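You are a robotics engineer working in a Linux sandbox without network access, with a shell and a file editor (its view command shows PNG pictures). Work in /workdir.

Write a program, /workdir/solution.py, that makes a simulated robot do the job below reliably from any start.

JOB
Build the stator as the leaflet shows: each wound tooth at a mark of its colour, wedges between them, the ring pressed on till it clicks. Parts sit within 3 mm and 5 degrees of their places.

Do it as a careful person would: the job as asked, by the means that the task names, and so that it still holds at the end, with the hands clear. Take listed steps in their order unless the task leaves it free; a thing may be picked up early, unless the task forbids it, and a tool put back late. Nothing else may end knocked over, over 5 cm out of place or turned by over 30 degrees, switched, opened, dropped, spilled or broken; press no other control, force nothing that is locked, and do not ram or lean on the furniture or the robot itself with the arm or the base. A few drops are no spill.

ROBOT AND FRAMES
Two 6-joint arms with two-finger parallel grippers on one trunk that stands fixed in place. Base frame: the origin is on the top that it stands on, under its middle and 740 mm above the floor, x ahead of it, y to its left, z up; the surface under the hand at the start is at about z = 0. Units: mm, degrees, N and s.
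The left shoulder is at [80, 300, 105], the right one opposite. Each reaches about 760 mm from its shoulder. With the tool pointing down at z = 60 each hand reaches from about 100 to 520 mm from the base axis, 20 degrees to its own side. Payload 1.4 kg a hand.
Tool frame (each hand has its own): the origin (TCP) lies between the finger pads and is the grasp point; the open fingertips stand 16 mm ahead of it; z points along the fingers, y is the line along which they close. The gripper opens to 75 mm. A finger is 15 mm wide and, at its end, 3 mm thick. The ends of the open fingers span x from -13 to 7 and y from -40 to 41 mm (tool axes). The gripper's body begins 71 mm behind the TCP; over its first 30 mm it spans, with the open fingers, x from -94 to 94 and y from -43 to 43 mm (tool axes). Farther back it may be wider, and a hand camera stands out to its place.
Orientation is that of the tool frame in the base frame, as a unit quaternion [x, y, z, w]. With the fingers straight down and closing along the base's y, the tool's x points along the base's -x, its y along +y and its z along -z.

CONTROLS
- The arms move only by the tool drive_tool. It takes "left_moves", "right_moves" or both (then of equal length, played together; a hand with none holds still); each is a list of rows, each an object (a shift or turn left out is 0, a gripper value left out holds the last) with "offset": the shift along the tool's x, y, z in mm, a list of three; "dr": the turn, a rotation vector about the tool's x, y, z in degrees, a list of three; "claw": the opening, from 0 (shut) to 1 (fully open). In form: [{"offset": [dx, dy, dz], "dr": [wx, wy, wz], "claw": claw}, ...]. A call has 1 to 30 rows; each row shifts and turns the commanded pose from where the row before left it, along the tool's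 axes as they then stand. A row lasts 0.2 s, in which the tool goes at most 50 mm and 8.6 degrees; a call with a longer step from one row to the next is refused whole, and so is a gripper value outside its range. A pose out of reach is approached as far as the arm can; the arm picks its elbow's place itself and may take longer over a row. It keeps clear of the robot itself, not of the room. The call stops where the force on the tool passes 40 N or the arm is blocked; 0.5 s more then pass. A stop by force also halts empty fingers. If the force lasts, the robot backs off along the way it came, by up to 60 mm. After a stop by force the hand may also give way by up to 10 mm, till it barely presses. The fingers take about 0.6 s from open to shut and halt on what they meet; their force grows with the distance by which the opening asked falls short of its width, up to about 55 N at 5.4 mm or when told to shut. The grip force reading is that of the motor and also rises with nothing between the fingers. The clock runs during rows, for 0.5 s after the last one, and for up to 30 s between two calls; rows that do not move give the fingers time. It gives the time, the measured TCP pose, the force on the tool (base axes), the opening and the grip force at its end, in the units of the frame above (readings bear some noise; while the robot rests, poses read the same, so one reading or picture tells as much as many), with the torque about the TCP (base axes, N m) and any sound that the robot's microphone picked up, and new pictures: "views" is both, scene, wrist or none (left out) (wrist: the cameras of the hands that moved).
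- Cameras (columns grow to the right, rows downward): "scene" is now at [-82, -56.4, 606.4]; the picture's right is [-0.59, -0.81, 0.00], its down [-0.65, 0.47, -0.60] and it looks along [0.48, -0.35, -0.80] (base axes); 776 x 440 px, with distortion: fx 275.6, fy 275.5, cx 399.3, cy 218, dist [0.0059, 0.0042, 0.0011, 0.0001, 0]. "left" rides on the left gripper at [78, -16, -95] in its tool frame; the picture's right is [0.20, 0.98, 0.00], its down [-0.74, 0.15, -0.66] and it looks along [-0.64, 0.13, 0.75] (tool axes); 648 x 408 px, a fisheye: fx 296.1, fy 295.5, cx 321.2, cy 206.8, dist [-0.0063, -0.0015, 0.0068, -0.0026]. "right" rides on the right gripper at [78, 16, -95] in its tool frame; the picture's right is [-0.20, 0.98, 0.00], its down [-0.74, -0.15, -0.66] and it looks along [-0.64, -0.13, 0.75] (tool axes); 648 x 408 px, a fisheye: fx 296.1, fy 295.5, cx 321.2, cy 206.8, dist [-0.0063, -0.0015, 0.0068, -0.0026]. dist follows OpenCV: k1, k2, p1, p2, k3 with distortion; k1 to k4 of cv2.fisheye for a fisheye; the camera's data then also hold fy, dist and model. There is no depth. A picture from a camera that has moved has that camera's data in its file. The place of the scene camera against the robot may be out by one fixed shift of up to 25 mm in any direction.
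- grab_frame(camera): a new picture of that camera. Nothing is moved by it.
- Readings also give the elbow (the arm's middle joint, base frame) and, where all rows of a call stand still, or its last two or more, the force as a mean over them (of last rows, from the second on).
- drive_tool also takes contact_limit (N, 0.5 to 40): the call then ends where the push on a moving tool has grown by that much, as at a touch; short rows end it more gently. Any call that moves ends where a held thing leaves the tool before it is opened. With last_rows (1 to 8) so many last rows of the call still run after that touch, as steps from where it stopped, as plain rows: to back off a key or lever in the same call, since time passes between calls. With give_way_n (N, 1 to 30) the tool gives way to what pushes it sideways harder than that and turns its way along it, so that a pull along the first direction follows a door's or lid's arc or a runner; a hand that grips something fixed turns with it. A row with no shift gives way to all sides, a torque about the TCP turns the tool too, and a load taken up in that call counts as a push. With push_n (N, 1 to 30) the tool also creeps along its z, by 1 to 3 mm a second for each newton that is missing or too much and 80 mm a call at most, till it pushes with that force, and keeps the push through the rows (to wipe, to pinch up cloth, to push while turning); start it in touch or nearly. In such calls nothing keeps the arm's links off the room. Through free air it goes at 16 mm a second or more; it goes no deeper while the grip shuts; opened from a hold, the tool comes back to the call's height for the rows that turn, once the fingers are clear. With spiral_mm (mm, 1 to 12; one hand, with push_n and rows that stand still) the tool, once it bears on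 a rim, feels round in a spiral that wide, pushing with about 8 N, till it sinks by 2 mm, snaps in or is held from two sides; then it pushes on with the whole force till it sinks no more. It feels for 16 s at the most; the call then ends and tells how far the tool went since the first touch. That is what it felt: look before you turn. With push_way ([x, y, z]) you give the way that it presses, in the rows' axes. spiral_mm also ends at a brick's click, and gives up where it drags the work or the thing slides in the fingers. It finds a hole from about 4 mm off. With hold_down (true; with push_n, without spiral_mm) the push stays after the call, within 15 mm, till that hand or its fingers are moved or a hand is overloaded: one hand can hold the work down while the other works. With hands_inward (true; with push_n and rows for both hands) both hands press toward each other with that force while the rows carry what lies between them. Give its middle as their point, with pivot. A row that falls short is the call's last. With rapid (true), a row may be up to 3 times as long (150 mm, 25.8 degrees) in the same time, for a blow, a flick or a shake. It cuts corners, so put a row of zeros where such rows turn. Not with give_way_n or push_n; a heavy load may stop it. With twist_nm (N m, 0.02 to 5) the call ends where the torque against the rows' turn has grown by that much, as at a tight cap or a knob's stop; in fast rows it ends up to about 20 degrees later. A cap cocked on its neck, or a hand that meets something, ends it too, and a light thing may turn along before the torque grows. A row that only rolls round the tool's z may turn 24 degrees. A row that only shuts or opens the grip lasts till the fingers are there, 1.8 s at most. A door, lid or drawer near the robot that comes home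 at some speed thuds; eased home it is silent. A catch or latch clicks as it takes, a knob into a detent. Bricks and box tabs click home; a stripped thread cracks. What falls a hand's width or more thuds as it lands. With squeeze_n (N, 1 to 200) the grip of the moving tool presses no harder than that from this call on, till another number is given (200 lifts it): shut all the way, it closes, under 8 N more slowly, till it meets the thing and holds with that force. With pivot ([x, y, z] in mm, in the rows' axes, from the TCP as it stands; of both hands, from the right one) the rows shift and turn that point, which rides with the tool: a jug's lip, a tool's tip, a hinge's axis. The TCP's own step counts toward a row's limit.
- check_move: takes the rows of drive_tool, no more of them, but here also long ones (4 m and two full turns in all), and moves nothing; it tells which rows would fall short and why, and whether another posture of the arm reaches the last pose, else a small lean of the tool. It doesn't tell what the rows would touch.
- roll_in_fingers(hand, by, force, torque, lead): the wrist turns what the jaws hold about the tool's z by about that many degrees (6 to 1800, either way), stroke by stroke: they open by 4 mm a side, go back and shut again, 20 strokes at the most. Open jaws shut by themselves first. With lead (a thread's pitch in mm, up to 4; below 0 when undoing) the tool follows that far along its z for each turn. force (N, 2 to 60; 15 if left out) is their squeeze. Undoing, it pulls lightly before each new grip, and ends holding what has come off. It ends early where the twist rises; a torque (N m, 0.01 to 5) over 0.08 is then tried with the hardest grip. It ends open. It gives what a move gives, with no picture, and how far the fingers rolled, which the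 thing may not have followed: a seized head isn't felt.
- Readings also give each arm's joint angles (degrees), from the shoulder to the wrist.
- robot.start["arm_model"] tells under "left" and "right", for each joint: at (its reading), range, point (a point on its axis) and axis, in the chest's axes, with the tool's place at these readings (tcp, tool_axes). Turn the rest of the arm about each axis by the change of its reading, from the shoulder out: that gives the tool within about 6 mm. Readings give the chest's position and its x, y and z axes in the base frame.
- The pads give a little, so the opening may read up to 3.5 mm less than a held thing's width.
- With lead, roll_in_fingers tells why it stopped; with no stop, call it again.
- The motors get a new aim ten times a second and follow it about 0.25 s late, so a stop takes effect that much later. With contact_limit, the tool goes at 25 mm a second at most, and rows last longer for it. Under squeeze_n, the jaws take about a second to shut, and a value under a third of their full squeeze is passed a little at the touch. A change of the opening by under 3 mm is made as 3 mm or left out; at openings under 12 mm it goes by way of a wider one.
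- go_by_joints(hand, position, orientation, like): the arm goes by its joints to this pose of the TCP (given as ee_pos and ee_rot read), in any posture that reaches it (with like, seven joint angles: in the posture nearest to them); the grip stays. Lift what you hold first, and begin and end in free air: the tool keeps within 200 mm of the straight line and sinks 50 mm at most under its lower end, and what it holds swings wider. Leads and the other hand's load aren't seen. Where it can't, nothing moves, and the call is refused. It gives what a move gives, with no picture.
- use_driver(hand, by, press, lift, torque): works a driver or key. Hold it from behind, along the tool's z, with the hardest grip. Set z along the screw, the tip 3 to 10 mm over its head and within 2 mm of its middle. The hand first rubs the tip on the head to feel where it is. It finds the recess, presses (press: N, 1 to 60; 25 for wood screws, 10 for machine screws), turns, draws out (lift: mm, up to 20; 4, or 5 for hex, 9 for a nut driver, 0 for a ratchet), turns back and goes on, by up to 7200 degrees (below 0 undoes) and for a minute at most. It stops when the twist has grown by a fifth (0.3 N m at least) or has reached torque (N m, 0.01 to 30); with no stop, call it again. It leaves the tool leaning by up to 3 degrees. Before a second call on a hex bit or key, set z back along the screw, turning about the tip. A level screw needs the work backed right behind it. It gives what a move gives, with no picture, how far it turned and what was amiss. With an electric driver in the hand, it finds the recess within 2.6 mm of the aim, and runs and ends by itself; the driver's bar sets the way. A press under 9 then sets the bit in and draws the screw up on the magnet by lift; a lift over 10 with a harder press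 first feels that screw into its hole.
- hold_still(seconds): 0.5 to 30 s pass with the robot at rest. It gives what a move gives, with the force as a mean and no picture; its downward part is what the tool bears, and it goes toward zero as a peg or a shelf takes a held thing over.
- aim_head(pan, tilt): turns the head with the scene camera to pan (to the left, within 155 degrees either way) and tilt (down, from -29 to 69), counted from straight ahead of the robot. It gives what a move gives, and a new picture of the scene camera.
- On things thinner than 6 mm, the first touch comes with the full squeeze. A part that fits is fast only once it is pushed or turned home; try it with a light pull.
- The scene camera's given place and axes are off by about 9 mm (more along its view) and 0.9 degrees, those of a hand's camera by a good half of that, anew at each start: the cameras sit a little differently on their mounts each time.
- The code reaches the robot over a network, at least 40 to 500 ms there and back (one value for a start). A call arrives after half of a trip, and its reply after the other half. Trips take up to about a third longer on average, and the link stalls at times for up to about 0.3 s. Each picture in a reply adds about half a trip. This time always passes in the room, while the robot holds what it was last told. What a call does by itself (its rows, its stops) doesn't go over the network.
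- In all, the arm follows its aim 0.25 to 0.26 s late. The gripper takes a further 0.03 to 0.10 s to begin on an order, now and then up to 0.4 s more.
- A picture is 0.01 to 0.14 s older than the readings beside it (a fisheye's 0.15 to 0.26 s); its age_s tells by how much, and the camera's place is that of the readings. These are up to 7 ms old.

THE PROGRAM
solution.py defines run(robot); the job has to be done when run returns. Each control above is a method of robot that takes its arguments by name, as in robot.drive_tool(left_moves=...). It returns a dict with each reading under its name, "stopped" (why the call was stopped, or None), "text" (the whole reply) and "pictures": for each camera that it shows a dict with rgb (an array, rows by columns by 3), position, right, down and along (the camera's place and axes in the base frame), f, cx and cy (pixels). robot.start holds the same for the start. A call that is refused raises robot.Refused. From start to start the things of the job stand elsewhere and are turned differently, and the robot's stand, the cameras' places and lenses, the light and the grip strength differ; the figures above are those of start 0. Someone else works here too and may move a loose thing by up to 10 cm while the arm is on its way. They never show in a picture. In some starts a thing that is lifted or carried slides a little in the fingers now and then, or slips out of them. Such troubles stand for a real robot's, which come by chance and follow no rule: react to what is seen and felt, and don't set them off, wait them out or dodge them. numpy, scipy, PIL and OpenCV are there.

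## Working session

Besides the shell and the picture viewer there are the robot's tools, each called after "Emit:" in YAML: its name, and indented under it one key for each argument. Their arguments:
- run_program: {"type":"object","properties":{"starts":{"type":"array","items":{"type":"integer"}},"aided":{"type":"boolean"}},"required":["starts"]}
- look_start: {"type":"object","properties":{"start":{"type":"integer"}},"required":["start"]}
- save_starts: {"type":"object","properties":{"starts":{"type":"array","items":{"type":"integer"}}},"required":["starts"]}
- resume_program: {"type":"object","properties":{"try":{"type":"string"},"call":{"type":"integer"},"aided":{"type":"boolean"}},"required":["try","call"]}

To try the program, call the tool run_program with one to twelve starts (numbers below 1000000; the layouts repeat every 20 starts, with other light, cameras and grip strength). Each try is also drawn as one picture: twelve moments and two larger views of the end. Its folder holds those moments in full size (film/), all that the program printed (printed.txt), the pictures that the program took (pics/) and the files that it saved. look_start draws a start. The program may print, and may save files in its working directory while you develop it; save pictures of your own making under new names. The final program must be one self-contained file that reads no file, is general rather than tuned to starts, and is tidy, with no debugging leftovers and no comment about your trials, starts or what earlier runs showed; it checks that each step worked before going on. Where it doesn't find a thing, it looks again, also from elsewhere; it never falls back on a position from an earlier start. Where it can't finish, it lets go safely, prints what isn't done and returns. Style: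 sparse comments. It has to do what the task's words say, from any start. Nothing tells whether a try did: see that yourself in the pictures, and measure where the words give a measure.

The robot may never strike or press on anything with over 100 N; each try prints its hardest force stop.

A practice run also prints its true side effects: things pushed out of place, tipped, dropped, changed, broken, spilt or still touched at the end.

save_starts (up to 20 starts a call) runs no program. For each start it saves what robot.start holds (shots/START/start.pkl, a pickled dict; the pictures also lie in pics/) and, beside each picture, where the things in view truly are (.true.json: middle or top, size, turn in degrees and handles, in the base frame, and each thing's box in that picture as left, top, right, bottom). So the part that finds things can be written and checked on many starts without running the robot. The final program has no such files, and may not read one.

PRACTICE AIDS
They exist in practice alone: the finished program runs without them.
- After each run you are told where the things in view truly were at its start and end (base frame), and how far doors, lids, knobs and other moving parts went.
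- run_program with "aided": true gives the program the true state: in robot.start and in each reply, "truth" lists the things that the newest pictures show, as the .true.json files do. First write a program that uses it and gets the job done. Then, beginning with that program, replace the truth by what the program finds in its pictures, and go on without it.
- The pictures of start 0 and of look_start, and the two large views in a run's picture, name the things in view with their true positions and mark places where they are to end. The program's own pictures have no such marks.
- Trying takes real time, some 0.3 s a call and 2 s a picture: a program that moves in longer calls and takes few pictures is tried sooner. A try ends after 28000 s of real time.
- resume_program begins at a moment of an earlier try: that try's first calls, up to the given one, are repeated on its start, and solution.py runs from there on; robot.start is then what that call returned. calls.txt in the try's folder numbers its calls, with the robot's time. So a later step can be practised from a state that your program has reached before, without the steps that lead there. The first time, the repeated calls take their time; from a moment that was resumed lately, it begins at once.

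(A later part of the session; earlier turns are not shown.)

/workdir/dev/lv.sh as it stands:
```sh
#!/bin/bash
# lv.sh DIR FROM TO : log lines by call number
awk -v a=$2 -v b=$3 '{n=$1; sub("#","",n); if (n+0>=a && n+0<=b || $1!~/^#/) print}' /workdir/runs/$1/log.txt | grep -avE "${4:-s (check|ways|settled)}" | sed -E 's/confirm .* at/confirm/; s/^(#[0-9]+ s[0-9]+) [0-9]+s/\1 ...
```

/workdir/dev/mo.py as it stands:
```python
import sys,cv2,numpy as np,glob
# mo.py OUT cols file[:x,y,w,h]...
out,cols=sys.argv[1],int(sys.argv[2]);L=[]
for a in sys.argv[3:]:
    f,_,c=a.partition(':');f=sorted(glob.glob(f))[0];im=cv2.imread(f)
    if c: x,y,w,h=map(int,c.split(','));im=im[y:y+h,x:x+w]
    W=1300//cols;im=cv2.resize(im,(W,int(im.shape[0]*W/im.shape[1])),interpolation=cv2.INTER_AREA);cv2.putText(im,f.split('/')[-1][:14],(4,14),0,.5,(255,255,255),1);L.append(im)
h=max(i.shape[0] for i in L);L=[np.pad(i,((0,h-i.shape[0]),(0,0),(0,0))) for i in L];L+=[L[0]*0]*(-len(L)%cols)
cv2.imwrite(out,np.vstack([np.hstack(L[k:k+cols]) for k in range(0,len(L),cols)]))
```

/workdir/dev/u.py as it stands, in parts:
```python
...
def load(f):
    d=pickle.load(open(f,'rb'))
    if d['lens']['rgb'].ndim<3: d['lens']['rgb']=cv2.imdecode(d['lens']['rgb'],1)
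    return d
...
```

```bash
cd /workdir; ls runs/054_start232 | head -150 | tr '\n' ' '
```

```text
calls.txt film film.png log.txt pics printed.txt s001_survey.jpg s002_inspect.jpg s003_sight.jpg s004_sight.jpg s005_confirm.jpg s006_inspect.jpg s007_trouble.jpg s008_survey.jpg s009_inspect.jpg s010_sight.jpg s011_sight.jpg s012_confirm.jpg s013_inspect.jpg s014_inspect.jpg s015_trouble.jpg s016_survey.jpg s017_inspect.jpg s018_inspect.jpg s019_closer.jpg s020_inspect.jpg s021_closer.jpg s022_inspect.jpg s023_sight.jpg s024_sight.jpg s025_confirm.jpg s026_inspect.jpg s027_sight.jpg s028_sight.jpg s029_confirm.jpg s030_inspect.jpg s031_sight.jpg s032_sight.jpg s033_confirm.jpg s034_inspect.jpg s035_inspect.jpg s036_sight.jpg s037_sight.jpg s038_confirm.jpg s039_inspect.jpg s040_inspect.jpg s041_sight.jpg s042_sight.jpg s043_confirm.jpg s044_inspect.jpg s045_sight.jpg s046_sight.jpg s047_confirm.jpg s048_inspect.jpg s049_closer.jpg s050_trouble.jpg s051_survey.jpg s052_inspect.jpg s053_closer.jpg s054_inspect.jpg s055_sight.jpg s056_sight.jpg s057_confirm.jpg s058_rack.jpg s059_sight.jpg s060_sight.jpg s061_confirm.jpg s062_rack.jpg s063_sight.jpg s064_sight.jpg s065_confirm.jpg s066_rack.jpg s067_sight.jpg s068_sight.jpg s069_confirm.jpg s070_confirm.jpg s071_rack.jpg s072_sight.jpg s073_sight.jpg s074_confirm.jpg s075_rack.jpg s076_sight.jpg s077_sight.jpg s078_confirm.jpg s079_confirm.jpg s080_rack.jpg s081_sight.jpg s082_sight.jpg s083_confirm.jpg s084_confirm.jpg s085_rack.jpg s086_sight.jpg s087_sight.jpg s088_confirm.jpg s089_rack.jpg s090_sight.jpg s091_sight.jpg s092_confirm.jpg s093_confirm.jpg s094_rack.jpg s095_sight.jpg s096_sight.jpg s097_confirm.jpg s098_confirm.jpg s099_confirm.jpg s100_confirm.jpg s101_confirm.jpg s102_confirm.jpg s103_confirm.jpg s104_confirm.jpg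 s105_confirm.jpg s106_confirm.jpg s107_inspect.jpg s108_closer.jpg s109_sight.jpg s110_sight.jpg s111_sight.jpg s112_ring.jpg s113_ring.jpg solution.py state_102.pkl state_162.pkl state_186.pkl state_207.pkl state_249.pkl state_273.pkl state_295.pkl state_30.pkl state_308.pkl state_348.pkl state_374.pkl state_399.pkl state_423.pkl state_434.pkl state_456.pkl state_481.pkl state_490.pkl state_513.pkl state_527.pkl state_551.pkl state_56.pkl state_573.pkl state_586.pkl state_611.pkl state_613.pkl state_615.pkl state_617.pkl state_619.pkl state_621.pkl state_623.pkl 
```

```bash
cd /workdir && bash dev/lv.sh 054_start232 60 345 'down|regrip' 170 | grep -aE "inspect|confirm|trouble|stand" | cut -c1-170 | head -50; ls runs/054_start232/pics | wc -l; ls runs/054_start232/film
```

```text
#65 s7 trouble the red tooth has slipped out @[212.6 473.4 131.8]
#71 s9 inspect 0.49 [210.7 475.2 35.6] yaw 13 tilt 1 up [0.0 -0.0] moved 6
#88 s12 confirm [-0.1 0.6 -0.3 -1.0 -0.3 -2.2] TRUE r nan z 42.0 dyaw -1 tilt 0
#90 s13 inspect 0.66 [419.2 360.1 32.8] yaw 13 tilt 0 up [-0.0 -0.0] moved 5
#92 s14 inspect 0.53 [418.8 360.5 33.6] yaw 13 tilt 0 up [-0.0 0.0] moved 1
#100 s15 trouble the red tooth has slipped out @[413.2 363.9 142.6]
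#104 s17 inspect 0.41 [387.5 430.2 20.7] yaw 17 tilt 93 up [-0.8 -0.7] moved 5 TRUE [372.0 431.0 19.0] 90
#106 s18 inspect 0.40 [388.5 432.1 19.7] yaw 18 tilt 92 up [-0.7 -0.7] moved 2 TRUE [372.0 431.0 19.0] 90
#113 s19 stand [174.4 -134.7] 90.00 42.00
#122 s20 inspect 0.52 [212.8 -124.4 22.2] yaw -59 tilt 90 up [-0.7 -0.7] moved 11 TRUE [204.0 -121.0 19.0] 90
#132 s21 stand [144.0 -121.0] 0.00 50.00
#141 s22 inspect 0.56 [142.4 -126.3 39.2] yaw 150 tilt 1 up [0.0 0.0] moved 8
#162 s25 confirm [-0.3 -0.6 -0.7 -0.0 -0.1 3.2] TRUE r nan z 42.0 dyaw 4 tilt 0
#165 s26 inspect 0.58 [147.8 487.0 36.5] yaw 6 tilt 1 up [-0.0 0.0] moved 8
#186 s29 confirm [-0.0 0.0 -1.0 -0.3 -0.1 1.0] TRUE r nan z 42.0 dyaw 2 tilt 0
#188 s30 inspect 0.55 [338.5 532.4 36.1] yaw -21 tilt 1 up [-0.0 0.0] moved 3
#207 s33 confirm [0.2 0.3 -0.5 -0.0 -0.2 0.1] TRUE r nan z 42.0 dyaw 0 tilt 0
#209 s34 inspect 0.55 [222.9 571.3 35.5] yaw -13 tilt 1 up [-0.0 0.0] moved 3
#216 s34 stand [204.0 -118.0] 0.00 0.00
#226 s35 inspect 0.62 [207.4 -115.1 38.8] yaw 90 tilt 1 up [-0.0 0.0] moved 6
#249 s38 confirm [-0.2 0.8 -0.3 0.0 0.0 -2.9] TRUE r nan z 42.0 dyaw -3 tilt 0
#251 s39 inspect 0.50 [409.2 489.0 34.0] yaw 7 tilt 1 up [0.0 0.0] moved 6
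#253 s40 inspect 0.51 [409.0 488.5 34.4] yaw 7 tilt 0 up [0.0 0.0] moved 1
#273 s43 confirm [-0.5 -0.1 -0.7 -0.7 0.3 -3.2] TRUE r nan z 42.0 dyaw -2 tilt 0
#275 s44 inspect 0.53 [408.9 566.9 36.0] yaw 1 tilt 1 up [-0.0 0.0] moved 6
#295 s47 confirm [-0.4 0.1 -0.8 0.2 0.2 0.8] TRUE r nan z 42.0 dyaw 2 tilt 0
#298 s48 inspect 0.28 [278.6 439.8 18.4] yaw 132 tilt 87 up [-1.0 0.0] moved 4 TRUE [265.0 442.0 19.0] 90
#306 s50 trouble the blue tooth has slipped out @[271.6 450.6 107.8]
#310 s52 inspect 0.27 [280.7 438.7 20.9] yaw 120 tilt 89 up [-1.0 -0.0] moved 5 TRUE [265.0 445.0 19.0] 90
#318 s53 stand [189.0 -121.0] 0.00 56.00
#328 s54 inspect 0.40 [189.3 -126.1 39.6] yaw -150 tilt 1 up [0.0 0.0] moved 7
268
00_0s.png
01_49s.png
02_87s.png
03_139s.png
04_202s.png
05_307s.png
06_432s.png
07_612s.png
08_719s.png
09_886s.png
10_1035s.png
11_1205s.png
```

```bash
cd /workdir && python dev/mo.py /tmp/a.png 2 runs/054_start232/s022_inspect.jpg runs/054_start232/s026_inspect.jpg runs/054_start232/s054_inspect.jpg runs/054_start232/s057_confirm.jpg; ls runs/054_start232/pics | sed -n 1,60p | grep png | tr '\n' ' '; ls *.png /tmp/*leaf* dev/*leaf* 2>/dev/null | head
```

```text
000_left.png 000_right.png 000_scene.png 002_left.png 004_left.png 007_left.png 011_right.png 013_right.png 016_right.png 018_scene.png 020_left.png 023_left.png 025_left.png 029_right.png 032_right.png 035_right.png 038_scene.png 042_left.png 054_left.png 063_left.png 071_left.png 075_left.png 082_left.png 085_scene.png 090_left.png 101_left.png 105_left.png 110_left.png 113_left.png 116_left.png a.png
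dev/t_leaf.py
```

View /tmp/a.png

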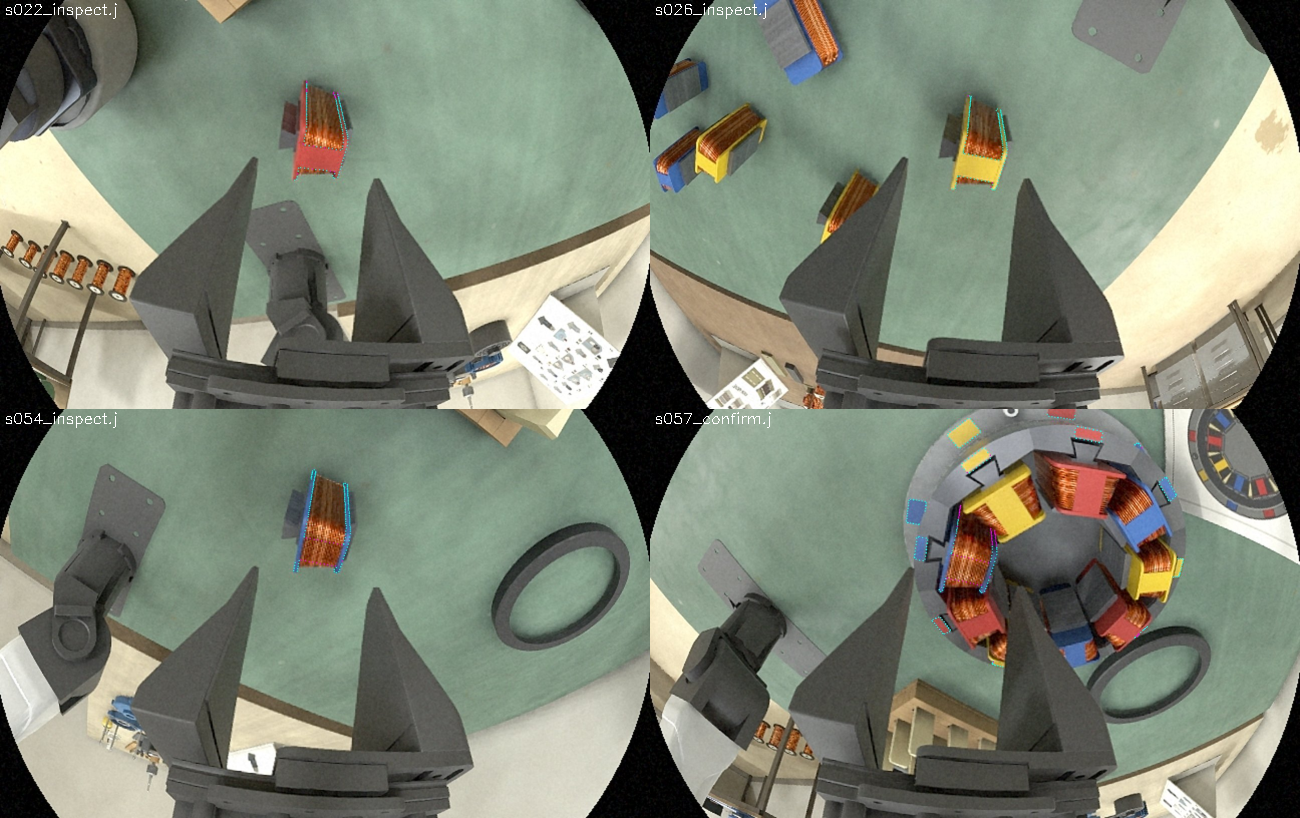

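```bash
cd /workdir; cat src/c_vision.py src/e_find.py
```

```text
# ---------------------------------------------------------------- pictures

def camera_pose(picture):
    M = shift(*picture['position'])
    u, _, v = np.linalg.svd(np.array([picture[axis] for axis in ('right', 'down', 'along')]).T)
    M[:3, :3] = u @ v
    return M


def ramp(x, width):
    return np.float32(np.clip(0.5 + x / width, 0, 1))


def sample(image, uv):
    uv = np.float32(uv)
    return cv2.remap(image, uv[..., 0].copy(), uv[..., 1].copy(), cv2.INTER_LINEAR)


class View:
    """A picture, its camera's pose, and for each material a map of where it shows."""

    def __init__(self, picture, camera, blockers=()):
        self.lens, self.camera, self.blockers = picture, camera, list(blockers)
        self.rgb = np.float32(picture['rgb'])
        smooth = cv2.GaussianBlur(self.rgb, (0, 0), 0.7)
        log, value = np.log(smooth + 6), smooth.max(2)
        a, b = log[..., 0] - log[..., 1], log[..., 2] - log[..., 1]
        green = (a < -0.08) & (a > -0.45) & (b < -0.03) & (b > -0.45) & (value > 40)
        if green.sum() > 500:  # the mat tells the colour cast
            a, b = a - np.median(a[green]) - 0.18, b - np.median(b[green]) - 0.16
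        lit = ramp(value - 22, 14)
        self.maps = {
            RED: ramp(a - 0.45, 0.25) * ramp(b + 0.08 + 0.3 * a, 0.2) * lit,
            YELLOW: ramp(-b - 0.62, 0.3) * ramp(0.05 - a - 0.3 * b, 0.2) * lit,
            BLUE: ramp(b - a - 0.4, 0.3) * ramp(b - 0.12, 0.15) * lit,
            COPPER: ramp(a - 0.3, 0.2) * ramp(-b - 0.08 - 0.3 * a, 0.2) * ramp(a + 0.3 * b - 0.05, 0.2),
            CREAM: (ramp(-b - 0.15, 0.1) * ramp(b + 0.62, 0.2) * ramp(a + 0.07, 0.08) * ramp(0.18 - a, 0.1)
                    * ramp(value - 55, 30)),
            WOOD: ramp(a - 0.18, 0.1) * ramp(0.6 - a, 0.2) * ramp(-b - 0.2, 0.1),
            MAT: ramp(-a - 0.09, 0.1) * ramp(-b - 0.06, 0.1) * lit,
            STEEL: ramp(0.14 - np.hypot(a, b), 0.12)}
        self.maps[DARK] = self.maps[STEEL] * ramp(125 - value, 50)

    def project(self, points):
        """Pixels of points in the camera's frame."""
        k, (x, y, z) = self.lens['dist'], np.moveaxis(points, -1, 0)
        if self.lens['model'] == 'fisheye':
            r = np.hypot(x, y) + 1e-9
            t = np.arctan2(r, z)
            scale = t * np.polyval([*k[::-1], 1], t * t) / r
            u, v = x * scale, y * scale
        else:
            x, y = x / np.maximum(z, 1e-6), y / np.maximum(z, 1e-6)
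            r2 = x * x + y * y
            scale = np.polyval([k[4], k[1], k[0], 1], r2)
            u = x * scale + 2 * k[2] * x * y + k[3] * (r2 + 2 * x * x)
            v = y * scale + 2 * k[3] * x * y + k[2] * (r2 + 2 * y * y)
        return np.stack([self.lens['f'] * u + self.lens['cx'], self.lens['fy'] * v + self.lens['cy']], -1)

    def pixels(self, points):
        return self.project(apply(inv(self.camera), points))

    def inside(self, uv, margin=4):
        height, width = self.rgb.shape[:2]
        u, v = uv[..., 0], uv[..., 1]
        ok = (u > margin) & (u < width - 1 - margin) & (v > margin) & (v < height - 1 - margin)
        if self.lens['model'] == 'fisheye':
            ok &= np.hypot(u - self.lens['cx'], v - self.lens['cy']) < 315 - margin
        return ok

    def overhead(self, points, z, image):
        """An image as it looks from above, at the ground points, if all it shows lay at height z."""
        uv = self.pixels(np.dstack([points, np.full(points.shape[:2], z)]))
        return sample(image, np.where(self.inside(uv, 0)[..., None], uv, -9))

    def bodies(self, others):
        return [(shape, inv(self.camera) @ M) for shape, M in others] + self.blockers

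    def outline(self, shape, M, others):
        """The shape's visible edge points that border a key material, with the materials on both sides."""
        M = inv(self.camera) @ M
        points, bodies = apply(M, shape.points), [(shape, M)] + self.bodies(others)
        distance, rays = np.linalg.norm(points, axis=1), unit(points)
        across = np.cross(rays, shape.tangents @ M[:3, :3].T)
        i = np.flatnonzero(self.inside(self.project(points)) & (np.linalg.norm(across, axis=1) > 0.25))
        across = unit(across)

        def beside(px):
            pairs = np.vstack([rays[i] + across[i] * side * px / self.lens['f'] for side in (-1, 1)])
            return (x.reshape(2, -1) for x in cast(unit(pairs), bodies))

        depth, near = beside(0.15)
        key = np.isin(near, shape.keys) & (np.abs(depth - distance[i]) < 1)
        ok = (near[0] != near[1]) & key.any(0) & (depth.min(0) > distance[i] - 1) & (near != HAND).all(0)
        i, near, key = i[ok], near[:, ok], key[:, ok]
        _, far = beside(2)
        ok = ((far == near) | (~key & (far != near[::-1]) & (far != HAND))).all(0)
        i, near, first = i[ok], near[:, ok], key[0, ok]
        outward = across[i] * np.where(first, 1, -1)[:, None] @ M[:3, :3]
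        return i, outward, np.where(first, near[0], near[1]), np.where(first, near[1], near[0])

    def edges(self, shape, M, others, reach):
        """For each outline point: the edge found within reach pixels, its normal and a weight."""
        i, outward, inner, outer = self.outline(shape, M, others)
        if not len(i):
            return np.zeros((0, 3)), np.zeros((0, 2)), np.zeros((0, 2)), np.zeros(0)
        points = shape.points[i]
        uv = self.pixels(apply(M, points))
        along = unit(self.pixels(apply(M, points + 0.1 * shape.tangents[i])) - uv)
        normal = along[:, ::-1] * [1, -1]
        normal *= np.sign(((self.pixels(apply(M, points + 0.1 * outward)) - uv) * normal).sum(1))[:, None]
        steps = np.arange(-2 * reach - 7, 2 * reach + 8) / 2
        lines = uv[:, None] + steps[:, None] * normal[:, None]

        def profile(image, k):
            return sum(sample(image, lines[k] + side * along[k, None]) for side in (-1, 0, 1)) / 3

        def fall(materials):
            values = np.zeros(lines.shape[:2], np.float32)
            for material in set(materials) & set(self.maps):
                values[materials == material] = profile(self.maps[material], materials == material)
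            return cv2.filter2D(values, -1, np.float32([[1, 1, 1, 0.5, 0, -0.5, -1, -1, -1]]) / 3.5)

        step, rows = fall(inner), np.arange(len(i))
        merit = step * (1 - 0.5 * fall(np.where(outer == NONE, MAT, outer))) * np.exp(-0.35 * (steps / reach) ** 2)
        j = merit[:, 7:-7].argmax(1) + 7
        weight = np.clip(2.5 * step[rows, j] - 0.4, 0, 1) * self.inside(lines[rows, j], 2)
        colours = profile(self.rgb, rows)[rows[:, None], j[:, None] + np.arange(-6, 7)]
        level = (colours * (colours[:, 1:4].mean(1) - colours[:, -4:-1].mean(1))[:, None]).sum(2)
        slope = level[:, :-2] - level[:, 2:]
        k = slope[:, 1:-1].argmax(1) + 1
        a, b, c = slope[rows, k - 1], slope[rows, k], slope[rows, k + 1]
        found = steps[j] + (k - 5 + np.clip(0.5 * (a - c) / np.minimum(a - 2 * b + c, -1e-6), -0.5, 0.5)) / 2
        return points, uv + found[:, None] * normal, normal, weight


class Fit:
    """The pose that lays a shape's outline on the edges in one or more views.

    sights: pairs of view and shape; spread: how far the guess may be off, in the shape's axes.
    """

    def __init__(self, sights, guess, spread, others=(), reaches=(8, 5, 3, 2)):
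        prior = np.diag(1 / np.square(spread, dtype=float))
        self.pose, self.score, self.count, self.information = guess, 0, 0, prior
        for reach in reaches:
            found = [(view, *view.edges(shape, self.pose, others, reach)) for view, shape in sights]
            weight = np.concatenate([edge[-1] for edge in found])
            if len(weight) < 8:
                return
            points = np.vstack([edge[1] for edge in found])
            for k in range(1, 5):
                error = self.errors(found, self.pose)
                pull = np.stack([self.errors(found, self.pose @ shift(*d / 100)) - error for d in np.eye(3)], 1) * 100
                J, scale = np.c_[pull, np.radians(np.cross(points, pull))], max(0.5, 0.6 * reach / k)
                w = weight / (1 + (error / scale) ** 2) / max(1, scale) ** 2
                self.information = J.T @ (J * w[:, None]) + prior
                step = np.linalg.solve(self.information, J.T @ (w * error) + prior @ to_vector(inv(guess) @ self.pose))
                self.pose = self.pose @ from_vector(-step)
        self.count = (weight * (np.abs(self.errors(found, self.pose)) < 1)).sum()
        self.score = self.count / len(weight)

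    @staticmethod
    def errors(found, M):
        return np.concatenate([((view.pixels(apply(M, points)) - uv) * normal).sum(1)
                               for view, points, uv, normal, _ in found])


# ---------------------------------------------------------------- finding things

CELL = 3.0
GROUND = np.dstack(np.meshgrid(np.arange(-150, 850, CELL), np.arange(-850, 850, CELL), indexing='ij'))


def fan(point, spans):
    """Rays through a square grid round a point in the camera's frame."""
    right = unit(np.cross([0, 1, 0], point))
    return unit(point + spans[None, :, None] * right + spans[:, None, None] * np.cross(unit(point), right))


def likeliest(view, shape, fit, rivals, others, bias):
    """The given fit, unless one from a rival pose explains the picture better by more than the bias."""
    to_camera, key = inv(view.camera), shape.keys[0]
    rays = fan(apply(to_camera @ fit.pose, shape.middle), np.linspace(-1.7, 1.7, 110) * shape.radius)
    uv, rays = view.project(rays), rays.reshape(-1, 3)
    behind, material = cast(rays, view.bodies(others))
    evidence = ((sample(view.maps[key], uv) - 0.4) * view.inside(uv, 0)).ravel() * (material != key)

    def cover(M):
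        depth, label = cast(rays, [(shape, to_camera @ M)])
        return max(1, evidence[(label == key) & (depth < behind)].sum())

    fits = [Fit([(view, shape)], M, (3, 3, 4, 3, 3, 3), others, (6, 3, 2)) for M in sorted(rivals, key=cover)[-6:]]
    return max([fit, *fits], key=lambda each: cover(each.pose) * (0.3 + each.score) * (bias if each is fit else 1))


def match(view, shape, guesses, radius, others=()):
    """Slides each guess over the table to where the shape explains the picture best. Best first."""
    to_camera = inv(view.camera)
    centre = apply(to_camera @ guesses[0], shape.middle)
    distance = np.linalg.norm(centre)
    step = max(shape.radius / 26, 0.7 * distance / view.lens['f'])
    n, slack = int(1.1 * shape.radius / step) + 2, int(radius / step)
    rays = fan(centre, np.arange(-n - slack, n + slack + 1) * step)
    uv = view.project(rays)
    seen = view.inside(uv, 0) & (cast(rays.reshape(-1, 3), view.bodies(others))[0] > distance).reshape(uv.shape[:2])
    maps = {material: sample(image, uv) for material, image in view.maps.items()}
    maps[STEEL] = 0.4 - sum(maps[material] for material in (*COLOURS, COPPER))
    evidence = {m: np.float32(seen * (maps[m] - 0.6 * maps[MAT] - 0.2)) for m in set(shape.materials)}
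    window = rays[slack:slack + 2 * n + 1, slack:slack + 2 * n + 1].reshape(-1, 3)
    results = []
    for guess in guesses:
        labels = cast(window, [(shape, to_camera @ guess)])[1].reshape(2 * n + 1, -1)
        score = sum(cv2.matchTemplate(evidence[m], np.float32(labels == m), cv2.TM_CCORR) for m in evidence)
        i, j = np.unravel_index(score.argmax(), score.shape)
        ray, middle = view.camera[:3, :3] @ rays[i + n, j + n], apply(guess, shape.middle)
        spot = view.camera[:3, 3] + ray * (middle[2] - view.camera[2, 3]) / ray[2]
        results.append((score[i, j], score[i, j] / (labels != NONE).sum(), shift(*spot - middle) @ guess))
    return [result[1:] for result in sorted(results, key=lambda result: -result[0])]


def turned(spot, rest, step, span):
    return [shift(*spot[:2]) @ turn('z', yaw) @ rest for yaw in range(0, span, step)]


def peaks(image, least, gap):
    image = image.copy()
    while image.max() > least:
        spot = GROUND[np.unravel_index(image.argmax(), image.shape)]
        yield spot
        image[disc(spot, gap)] = 0


def disc(spot, radius):
    return np.linalg.norm(GROUND - spot[:2], axis=2) < radius


def blur(image, size):
    return cv2.GaussianBlur(image, (0, 0), size / CELL)


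def find_housing(view, others=()):
    """By the pattern of its coloured marks."""
    layers = []
    for radius, z in ((82, RIM), (94, 8.8)):
        maps = [cv2.dilate(view.overhead(GROUND, z, view.maps[colour]), np.ones((3, 3))) for colour in COLOURS]
        layers.append((radius, [np.pad(2 * blur(m, 3) - blur(m, 14) * 2, 40) for m in maps]))
    best = -np.inf, None
    for yaw in range(0, 120, 3):
        score = np.zeros(GROUND.shape[:2], np.float32)
        for (radius, maps), k in itertools.product(layers, range(9)):
            i, j = np.round(40 + arc(radius / CELL, [yaw + 40 * k], [0])[0, :2]).astype(int)
            score += maps[k % 3][i:i + score.shape[0], j:j + score.shape[1]]
        if score.max() > best[0]:
            best = score.max(), shift(*GROUND[np.unravel_index(score.argmax(), score.shape)]) @ turn('z', yaw)
    return Fit([(view, HOUSING)], best[1], (20, 20, 20, 3, 3, 5), others, (10, 6, 4, 3, 2))


def find_mat(view):
    """The part of the ground that the mat covers, as a mask."""
    seen = cv2.morphologyEx(np.uint8(view.overhead(GROUND, 0, view.maps[MAT]) > 0.5), cv2.MORPH_OPEN, np.ones((7, 7)))
    _, labels, sizes, _ = cv2.connectedComponentsWithStats(seen)
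    large = seen * (sizes[:, cv2.CC_STAT_AREA] > 2500)[labels]
    if not large.any():
        raise Trouble('the mat is not in sight')
    hull = cv2.fillConvexPoly(np.zeros(seen.shape, np.uint8), cv2.convexHull(cv2.findNonZero(large)), 1)
    return (cv2.erode(hull, np.ones((15, 15))) > 0) & (GROUND[..., 0] > 0)


def find_leaflet(view, mat):
    """By the lower edge of the largest white patch."""
    value = view.rgb.max(2)
    paper = view.maps[STEEL] * (value > 1.25 * np.median(value[view.maps[MAT] > 0.5]))
    seen = np.uint8(blur(view.overhead(GROUND, 0, paper), 6) * mat * (GROUND[..., 0] > 150) > 0.5)
    _, labels, sizes, _ = cv2.connectedComponentsWithStats(seen)
    if not seen.any():
        return None
    patch = GROUND[labels == 1 + sizes[1:, cv2.CC_STAT_AREA].argmax()]
    corners = cv2.approxPolyDP(cv2.convexHull(np.float32(patch)), 10, True)[:, 0]
    edges = [shift(*(a + b) / 2) @ turn('z', bearing(b - a) - 90)
             for a, b in zip(corners, np.roll(corners, 1, 0)) if np.linalg.norm(b - a) > 200]
    return min(edges, key=lambda M: np.linalg.norm(M[:2, 3]), default=None)


def resting(kind, M):
    """How far a part that rests on the table may be off its guessed pose, in its own axes."""
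    up = np.abs(M[2, :3]) > 0.8
    return np.r_[np.where(up, 4, 10), np.where(up, 0.05 if kind is RINGS else 12, 2)]


def locate(view, kind, spot, radius, others):
    """The likeliest pose of a loose part near a spot, and how well it explains the picture."""
    sharp = view.lens['model'] == 'fisheye'
    best = -1, None
    for rest in kind.rests:
        guesses = match(view, kind.shape, turned(spot, rest, 15, kind.span), radius, others)
        if guesses[0][0] < max(best[0] - 0.1, 0.08) and kind is not RINGS:
            continue
        opposite = [g for g in guesses if g[1][:3, 0] @ guesses[0][1][:3, 0] < 0]
        for _, guess in guesses[:1] + opposite[:1]:
            spread, reaches = resting(kind, guess) * (1 if sharp else 0.5), (8, 5, 3, 2) if sharp else (3, 2)
            fit = Fit([(view, kind.shape)], guess, spread, others, reaches)
            afloat = np.clip(abs(apply(fit.pose, kind.shape.corners)[:, 2].min()) - 12, 0, 20) / 40
            worth = match(view, kind.shape, [fit.pose], 0, others)[0][0] * (0.6 + 0.5 * fit.score - afloat)
            if worth > best[0]:
                best = worth, shift(*fit.pose[:2, 3]) if kind is RINGS else fit.pose
        if best[0] > 0.33 and rest is kind.rests[0]:
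            break
    return best


def likely_spots(view, kind, region):
    if kind is WEDGES:  # the leaflet and the floor have their colour too
        region = region & (blur(view.overhead(GROUND, 0, view.maps[MAT]), 30) > 0.4)
    if kind is not RINGS:
        return peaks(blur(view.overhead(GROUND, kind.sight, view.maps[kind.shape.keys[0]]), 10) * region, 0.08, 45)
    distance = np.hypot(*np.meshgrid(*[np.arange(-36, 37) * CELL] * 2))

    def share(material, inner, outer):
        kernel = np.float32((distance > inner) & (distance < outer))
        return cv2.filter2D(view.overhead(GROUND, 10, view.maps[material]), -1, kernel / kernel.sum())

    return peaks(share(DARK, 75, 88) * share(MAT, 40, 66) * region, 0.6, 100)


def find_loose(view, kinds, region, others):
    """The loose parts in a region of the ground."""
    found = [(*locate(view, kind, spot, 30, others), kind)
             for kind in kinds for spot in itertools.islice(likely_spots(view, kind, region), 12 if kind is WEDGES else 6)]
    parts = []
    for worth, M, kind in sorted(found, key=lambda each: -each[0]):
        if M is not None and (kind is RINGS or worth > (0.28 if np.linalg.norm((M - view.camera)[:3, 3]) < 330 else 0.17)):
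            part = Part(kind, M)
            if not any(part.overlaps(other) for other in parts):
                parts.append(part)
    return parts


def rack_shape(pockets, yaw=0):
    wedges = [(apply(pocket @ turn('z', yaw), WEDGE.corners), CREAM) for pocket in pockets]
    return Shape([(RACK.corners, WOOD)] + wedges, (WOOD, CREAM))


def find_rack(view, pockets, region, others):
    kind = Kind('rack', rack_shape(pockets), [], [np.eye(4)])
    wood = blur(view.overhead(GROUND, 25, view.maps[WOOD]) * region, 30) * (blur(np.float32(region), 40) > 0.7)
    spots = itertools.islice(peaks(wood, 0.15, 120), 3)
    worth, M = max([locate(view, kind, spot, 40, others) for spot in spots] + [(0, None)], key=lambda each: each[0])
    return M if worth > 0.2 else None
```

```bash
cd /workdir && cat src/f_plan.py; sed -n 1,41p dev/dbg.py
```

```text
# ---------------------------------------------------------------- planning

PAD = shift(3, 0, -10)  # from the middle of the pads to the TCP
POLE = np.array([-10.0, 0])
POSTS = np.array([POLE, BASE['left'][:2], BASE['right'][:2]])
FEET = [(Shape([(arc(radius, range(0, 360, 30), (0, height)), NONE)]), shift(*spot))
        for spot, radius, height in zip([POLE, *POSTS], (62, 42, 44, 44), (50, 110, 60, 60))]
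RELAY = 16  # the cost of putting a part down on the way


class Seat:
    """A place in the housing's frame."""

    def __init__(self, kind, pose):
        self.kind, self.pose, self.filled = kind, pose, False
        self.fitter = None  # the arm that filled it


class Pick:
    """One way to take a part; hold is the part's pose in the tool frame once the fingers have squared it."""

    def __init__(self, cost, arm, tool, hold, opening, width, final):
        self.cost, self.arm, self.tool, self.hold = cost, arm, tool, hold
        self.opening, self.width, self.final = opening, width, final
        self.way_out = []

    def like(self, other, within=12):
        return other is not None and self.arm is other.arm and twist(self.tool, other.tool) < within


def room(points, obstacles, most=15):
    return min([most] + [shape.distance(apply(inv(M), points), most) for shape, M in obstacles])


def arm_clear(arm, q, obstacles):
    balls = bulk(arm.hand, q + arm.offsets)[:9]
    lowest = balls[:, 2].min()
    return lowest > 50 and room(balls, [each for each in obstacles if lowest < CLEAR + 35 or each[0] is LEAFLET], 50) > 45


def crowding(arm, M):
    """How far the gripper reaches into the space round the arm's base or the camera's pole."""
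    points = apply(M, hand_points(50))[:, :2]
    return max(0, 62 - np.linalg.norm(points - arm.base[:2], axis=1).min(), 25 - np.linalg.norm(points - POLE, axis=1).min())


def strain(q):
    return max(0, abs(q[5]) - 104) / 2 + max(0, abs(q[5]) - 112) * 2 + max(0, 50 - q[2]) / 5


def end_on(part, tool):
    """By how many degrees the hand's camera looks too nearly along the part to measure it well."""
    return max(0, 32 - np.degrees(np.arccos(min(1, abs(part.pose[:3, 2] @ tool[:3, :3] @ (0.63, 0, -0.77))))))


def picks(arms, part, obstacles, plain=False):
    """Ways to take a part, cheapest first."""
    upright = abs(part.pose[2, 2]) > 0.9
    swings = {0: 0} if plain else {0: 0, 10: 2, 20: 4, 30: 6, 42: 8} if upright else {50: 0, 56: 3, 62: 8, 90: 0}
    skews = (0, 5, -5) if plain else (0, 5, -5, 10, -10, 15, -15)
    near = [(shape, M) for shape, M in obstacles + FEET if apart(M, part.pose) < shape.radius + part.kind.shape.radius + 170]
    found, floor = [], max(0, apply(part.pose, part.kind.shape.corners)[:, 2].min())
    grips = [grip for grip in part.kind.grips if grip[-1] or not plain]
    for twin, (frame, width, cost, final), flip, swing in itertools.product(
            part.kind.twins, grips, (0, 180), sorted({*swings, *(-swing for swing in swings)})):
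        pads = part.pose @ twin @ frame @ turn('z', flip) @ turn('y', swing) @ DOWN
        if pads[2, 2] > -0.7:
            continue
        points = hand_points(width + 15)
        pads = shift(z=max(0, floor + 1.5 - apply(pads @ PAD, points[:50])[:, 2].min())) @ pads
        for arm in arms:
            for skew in skews:
                tool = pads @ turn('x', skew) @ PAD
                q = arm.solve(tool)
                if q is None or crowding(arm, tool) > 30 or apply(tool, PALM)[:, 2].min() < floor + 8:
                    continue
                gap = min(room(apply(tool @ shift(z=-back), points), near) for back in (0, 20, 40))
                if gap > -5 and arm_clear(arm, q, obstacles):
                    total = (cost + swings[abs(swing)] + abs(skew) / 3 + skew ** 2 / 25 + strain(q)
                             + max(0, 5 - gap) ** 2 / 3 + crowding(arm, tool) + end_on(part, pads) * 12 / width)
                    found.append(Pick(total, arm, tool, inv(pads @ PAD) @ part.pose, width + 15 + abs(skew) / 3, width,
                                      final and abs(swing) < part.kind.swing))
                    if gap > 5 and np.linalg.norm(tool[:2, 3] - arm.base[:2]) > 160 and not crowding(arm, tool @ shift(z=-30)):
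                        break
    return sorted(found, key=lambda pick: pick.cost)


def way_out(pick, part, away, obstacles):
    """Joint readings that lift a gripped part clear, aslant along away if there is room."""
    arm, load = pick.arm, apply(pick.hold, part.kind.shape.corners)
    points, low = np.vstack([load, hand_points(pick.width)]), apply(inv(pick.tool), arm.lowest(pick.tool, load))
    for slope, side in itertools.product((1.2, 0.6), (0, 35, -35)) if away.any() else ():
        step = apply(turn('z', side), slope * away) + (0, 0, 1)
        poses = [shift(*step * height + (0, 0, 10)) @ pick.tool for height in (0, 12, 24, 36, 48, 60)]
        path = [arm.joints(M, apply(M, low)) for M in poses]
        if min(room(apply(arm.pose_at(q), points), obstacles) for q in path[1:]) > 7:
            return path + arm.climb(arm.pose_at(path[-1]), load)
    return arm.climb(pick.tool, load)


def placing(arm, kind, hold, place):
    """The cheapest way to bring a held part into a place in the housing: its cost and the hold to go by."""
    best = np.inf, hold
    for twin in kind.twins:
        goal = shift(z=kind.mouth - apply(place, kind.nose)[2]) @ place
        tool = goal @ inv(hold @ twin)
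        leant = arm.leaning(tool, 14, apply(goal, kind.nose)) if tool[2, 2] < -0.5 else None
        if leant is not None:
            lean = tilt(leant @ inv(tool))
            cost = lean / 2 + max(0, lean - 4) ** 2 / 1.5 + strain(arm.solve(leant)) + crowding(arm, leant)
            if cost < best[0]:
                best = cost, hold @ twin
    return best


def fingering(arm, frames):
    """Ways to press the shut fingertips on the origin of one of the frames, as cost and pose, cheapest first."""
    found = []
    for frame in frames:
        M = arm.leaning(shift(z=20) @ frame @ DOWN @ shift(*-TIP), 40, frame[:3, 3] + (0, 0, 20))
        q = None if M is None else arm.solve(shift(z=-20) @ M)
        if q is not None and arm.allows(q + arm.bend(q, 20)):
            found.append((tilt(M @ DOWN) ** 2 / 80 + strain(q) + np.abs(arm.bend(q, 5)[3:]).sum(), arm.pose_at(q)))
    return sorted(found, key=lambda each: each[0])


def stances(arms, ring):
    """Ways for both hands to press on opposite points of the ring with the arms well apart, best first."""
    found = []
    for angle in range(30, 151, 15):
        ways = []
        for arm, side in zip(arms, (angle, angle + 180)):
            frames = [shift(*ring[:3, 3]) @ turn('z', side) @ shift(81.5, 0, 15) @ turn('y', lean) @ turn('z', yaw)
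                      for lean in (0, 10, 20) for yaw in (60, 90, 120, -60, -90, -120)]
            ways.append([(cost, M, bulk(arm.hand, arm.solve(M))) for cost, M in fingering(arm, frames)])
        pairs = [(a[0] + b[0] + max(0, 160 - distance_matrix(a[2], b[2]).min()) ** 2 / 60, a[1], b[1])
                 for a, b in itertools.product(*ways)]
        found += sorted(pairs, key=lambda each: each[0])[:1]
    return [poses for _, *poses in sorted(found, key=lambda each: each[0])]
import pickle as _pk, time as _tm, traceback as _tb
np.set_printoptions(precision=1,suppress=True,linewidth=200)
_LOG=[None]
def log(o):
    if _LOG[0] is None: _LOG[0]=open('log.txt','w')
    _LOG[0].write(o+'\n');_LOG[0].flush()
class Tap:
    def __init__(s,robot):
        s._r=robot;s.start=robot.start;s.n=0;s.truth=robot.start.get('truth');s.Refused=robot.Refused;s.t=0
    def __getattr__(s,name):
        f=getattr(s._r,name)
        def g(**k):
            s.n+=1;r=f(**k);s.t=r.get('time_s',s.t)
            if r.get('pictures') and 'truth' in r: s.truth=r['truth']
            extra=[l for l in r['text'].split('\n') if not l.startswith(('left_','right_','time_s','chest','head pan','left joints','right joints','truth','stops so far')) and l.strip()]
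            if extra and name in('drive_tool','hold_still'): log('   #%d %s'%(s.n,' | '.join(extra)[:300]))
            return r
        return g
_K=[0]
def keep(name,view,**data):
    lens={k:v for k,v in view.lens.items()};lens['rgb']=cv2.imencode('.png',lens['rgb'])[1]
    _pk.dump(dict(lens=lens,camera=view.camera,truth=ROB[0].truth,**data),open('v%03d_%s.pkl'%(_K[0],name),'wb'))
def paint(view,bodies,others=(),sc=2):
    im=cv2.resize((255*(view.rgb/255.)**.75).astype(np.uint8),None,fx=sc,fy=sc,interpolation=cv2.INTER_CUBIC)
    for k,(sh,M) in enumerate(bodies):
        P,uv,n,w=view.edges(sh,M,list(others)+[b for j,b in enumerate(bodies) if j!=k],2)
        if not len(P): continue
        u=view.pixels(apply(M,P));e=((u-uv)*n).sum(1)
        for a,ww,ee in zip(u,w,e): cv2.circle(im,tuple(np.round((a+.5)*sc-.5).astype(int)),1,(0,255,255) if ww>.3 and abs(ee)<1 else (255,0,255),-1)
    return im
def snap(name,view,bodies,others=()):
    _K[0]+=1;cv2.imwrite('s%03d_%s.jpg'%(_K[0],name),paint(view,bodies,others)[:,:,::-1],[1,85])
def near(robot,M,word=''):
    L=[t for t in robot.truth or [] if word in t['name']]
    if not L: return None
    t=min(L,key=lambda t:np.linalg.norm(np.array(t['centre'][:2])-M[:2,3]));return t
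def truer(rb,t):
    te=np.array([x['centre'][:2] for x in rb.truth if 'tooth' in x['name'] and abs(x['centre'][2]-42)<2])
    return np.linalg.norm(te.mean(0)-t['centre'][:2])-57.4 if len(te)==9 and 'wedge' in t['name'] else np.nan
ROB=[None];T0=_tm.time()
def f1(v): return '['+' '.join('%.1f'%x for x in np.ravel(v))+']'
```

```bash
cd /workdir && ls runs/*/v*_inspect.pkl | wc -l; ls runs/*/v*_closer.pkl | wc -l; ls runs | cut -c1-3 | uniq | tr '\n' ' '; python - <<'E'
import pickle,glob
for f in sorted(glob.glob('runs/054_start232/v*_inspect.pkl')):
    d=pickle.load(open(f,'rb'));print(f,d['kind'])
    for t in d['truth']:
        if 'tooth' in t['name'] and t['tilt']>30: print('  ',t)
E
df -h /workdir | tail -1
```

```text
223
163
002 003 004 005 006 007 008 009 010 011 012 013 014 015 016 017 018 019 020 021 022 023 024 025 026 027 028 029 030 031 032 033 034 035 036 037 038 039 040 041 042 043 044 045 046 047 048 049 050 051 052 053 054 runs/054_start232/v017_inspect.pkl red tooth
   {'name': 'red wound tooth', 'centre': [372.0, 431.0, 19.0], 'size': [39.0, 38.0, 68.0], 'yaw': 23.0, 'tilt': 90, 'foot_top_z': [-8.0, 46.0]}
   {'name': 'blue wound tooth', 'centre': [265.0, 442.0, 19.0], 'size': [39.0, 38.0, 68.0], 'yaw': -53.0, 'tilt': 90, 'foot_top_z': [0.0, 39.0]}
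runs/054_start232/v018_inspect.pkl red tooth
   {'name': 'red wound tooth', 'centre': [372.0, 431.0, 19.0], 'size': [39.0, 38.0, 68.0], 'yaw': 23.0, 'tilt': 90, 'foot_top_z': [-8.0, 46.0]}
   {'name': 'blue wound tooth', 'centre': [265.0, 442.0, 19.0], 'size': [39.0, 38.0, 68.0], 'yaw': -53.0, 'tilt': 90, 'foot_top_z': [0.0, 39.0]}
runs/054_start232/v020_inspect.pkl red tooth
   {'name': 'red wound tooth', 'centre': [204.0, -121.0, 19.0], 'size': [39.0, 38.0, 68.0], 'yaw': -59.0, 'tilt': 90, 'foot_top_z': [-8.0, 46.0]}
   {'name': 'blue wound tooth', 'centre': [265.0, 442.0, 19.0], 'size': [39.0, 38.0, 68.0], 'yaw': -53.0, 'tilt': 90, 'foot_top_z': [0.0, 39.0]}
runs/054_start232/v048_inspect.pkl blue tooth
   {'name': 'blue wound tooth', 'centre': [265.0, 442.0, 19.0], 'size': [39.0, 38.0, 68.0], 'yaw': -53.0, 'tilt': 90, 'foot_top_z': [0.0, 39.0]}
runs/054_start232/v052_inspect.pkl blue tooth
   {'name': 'blue wound tooth', 'centre': [265.0, 445.0, 19.0], 'size': [39.0, 38.0, 68.0], 'yaw': -52.0, 'tilt': 90, 'foot_top_z': [0.0, 39.0]}
/dev/vda        252G   13G   69G  16% /
```

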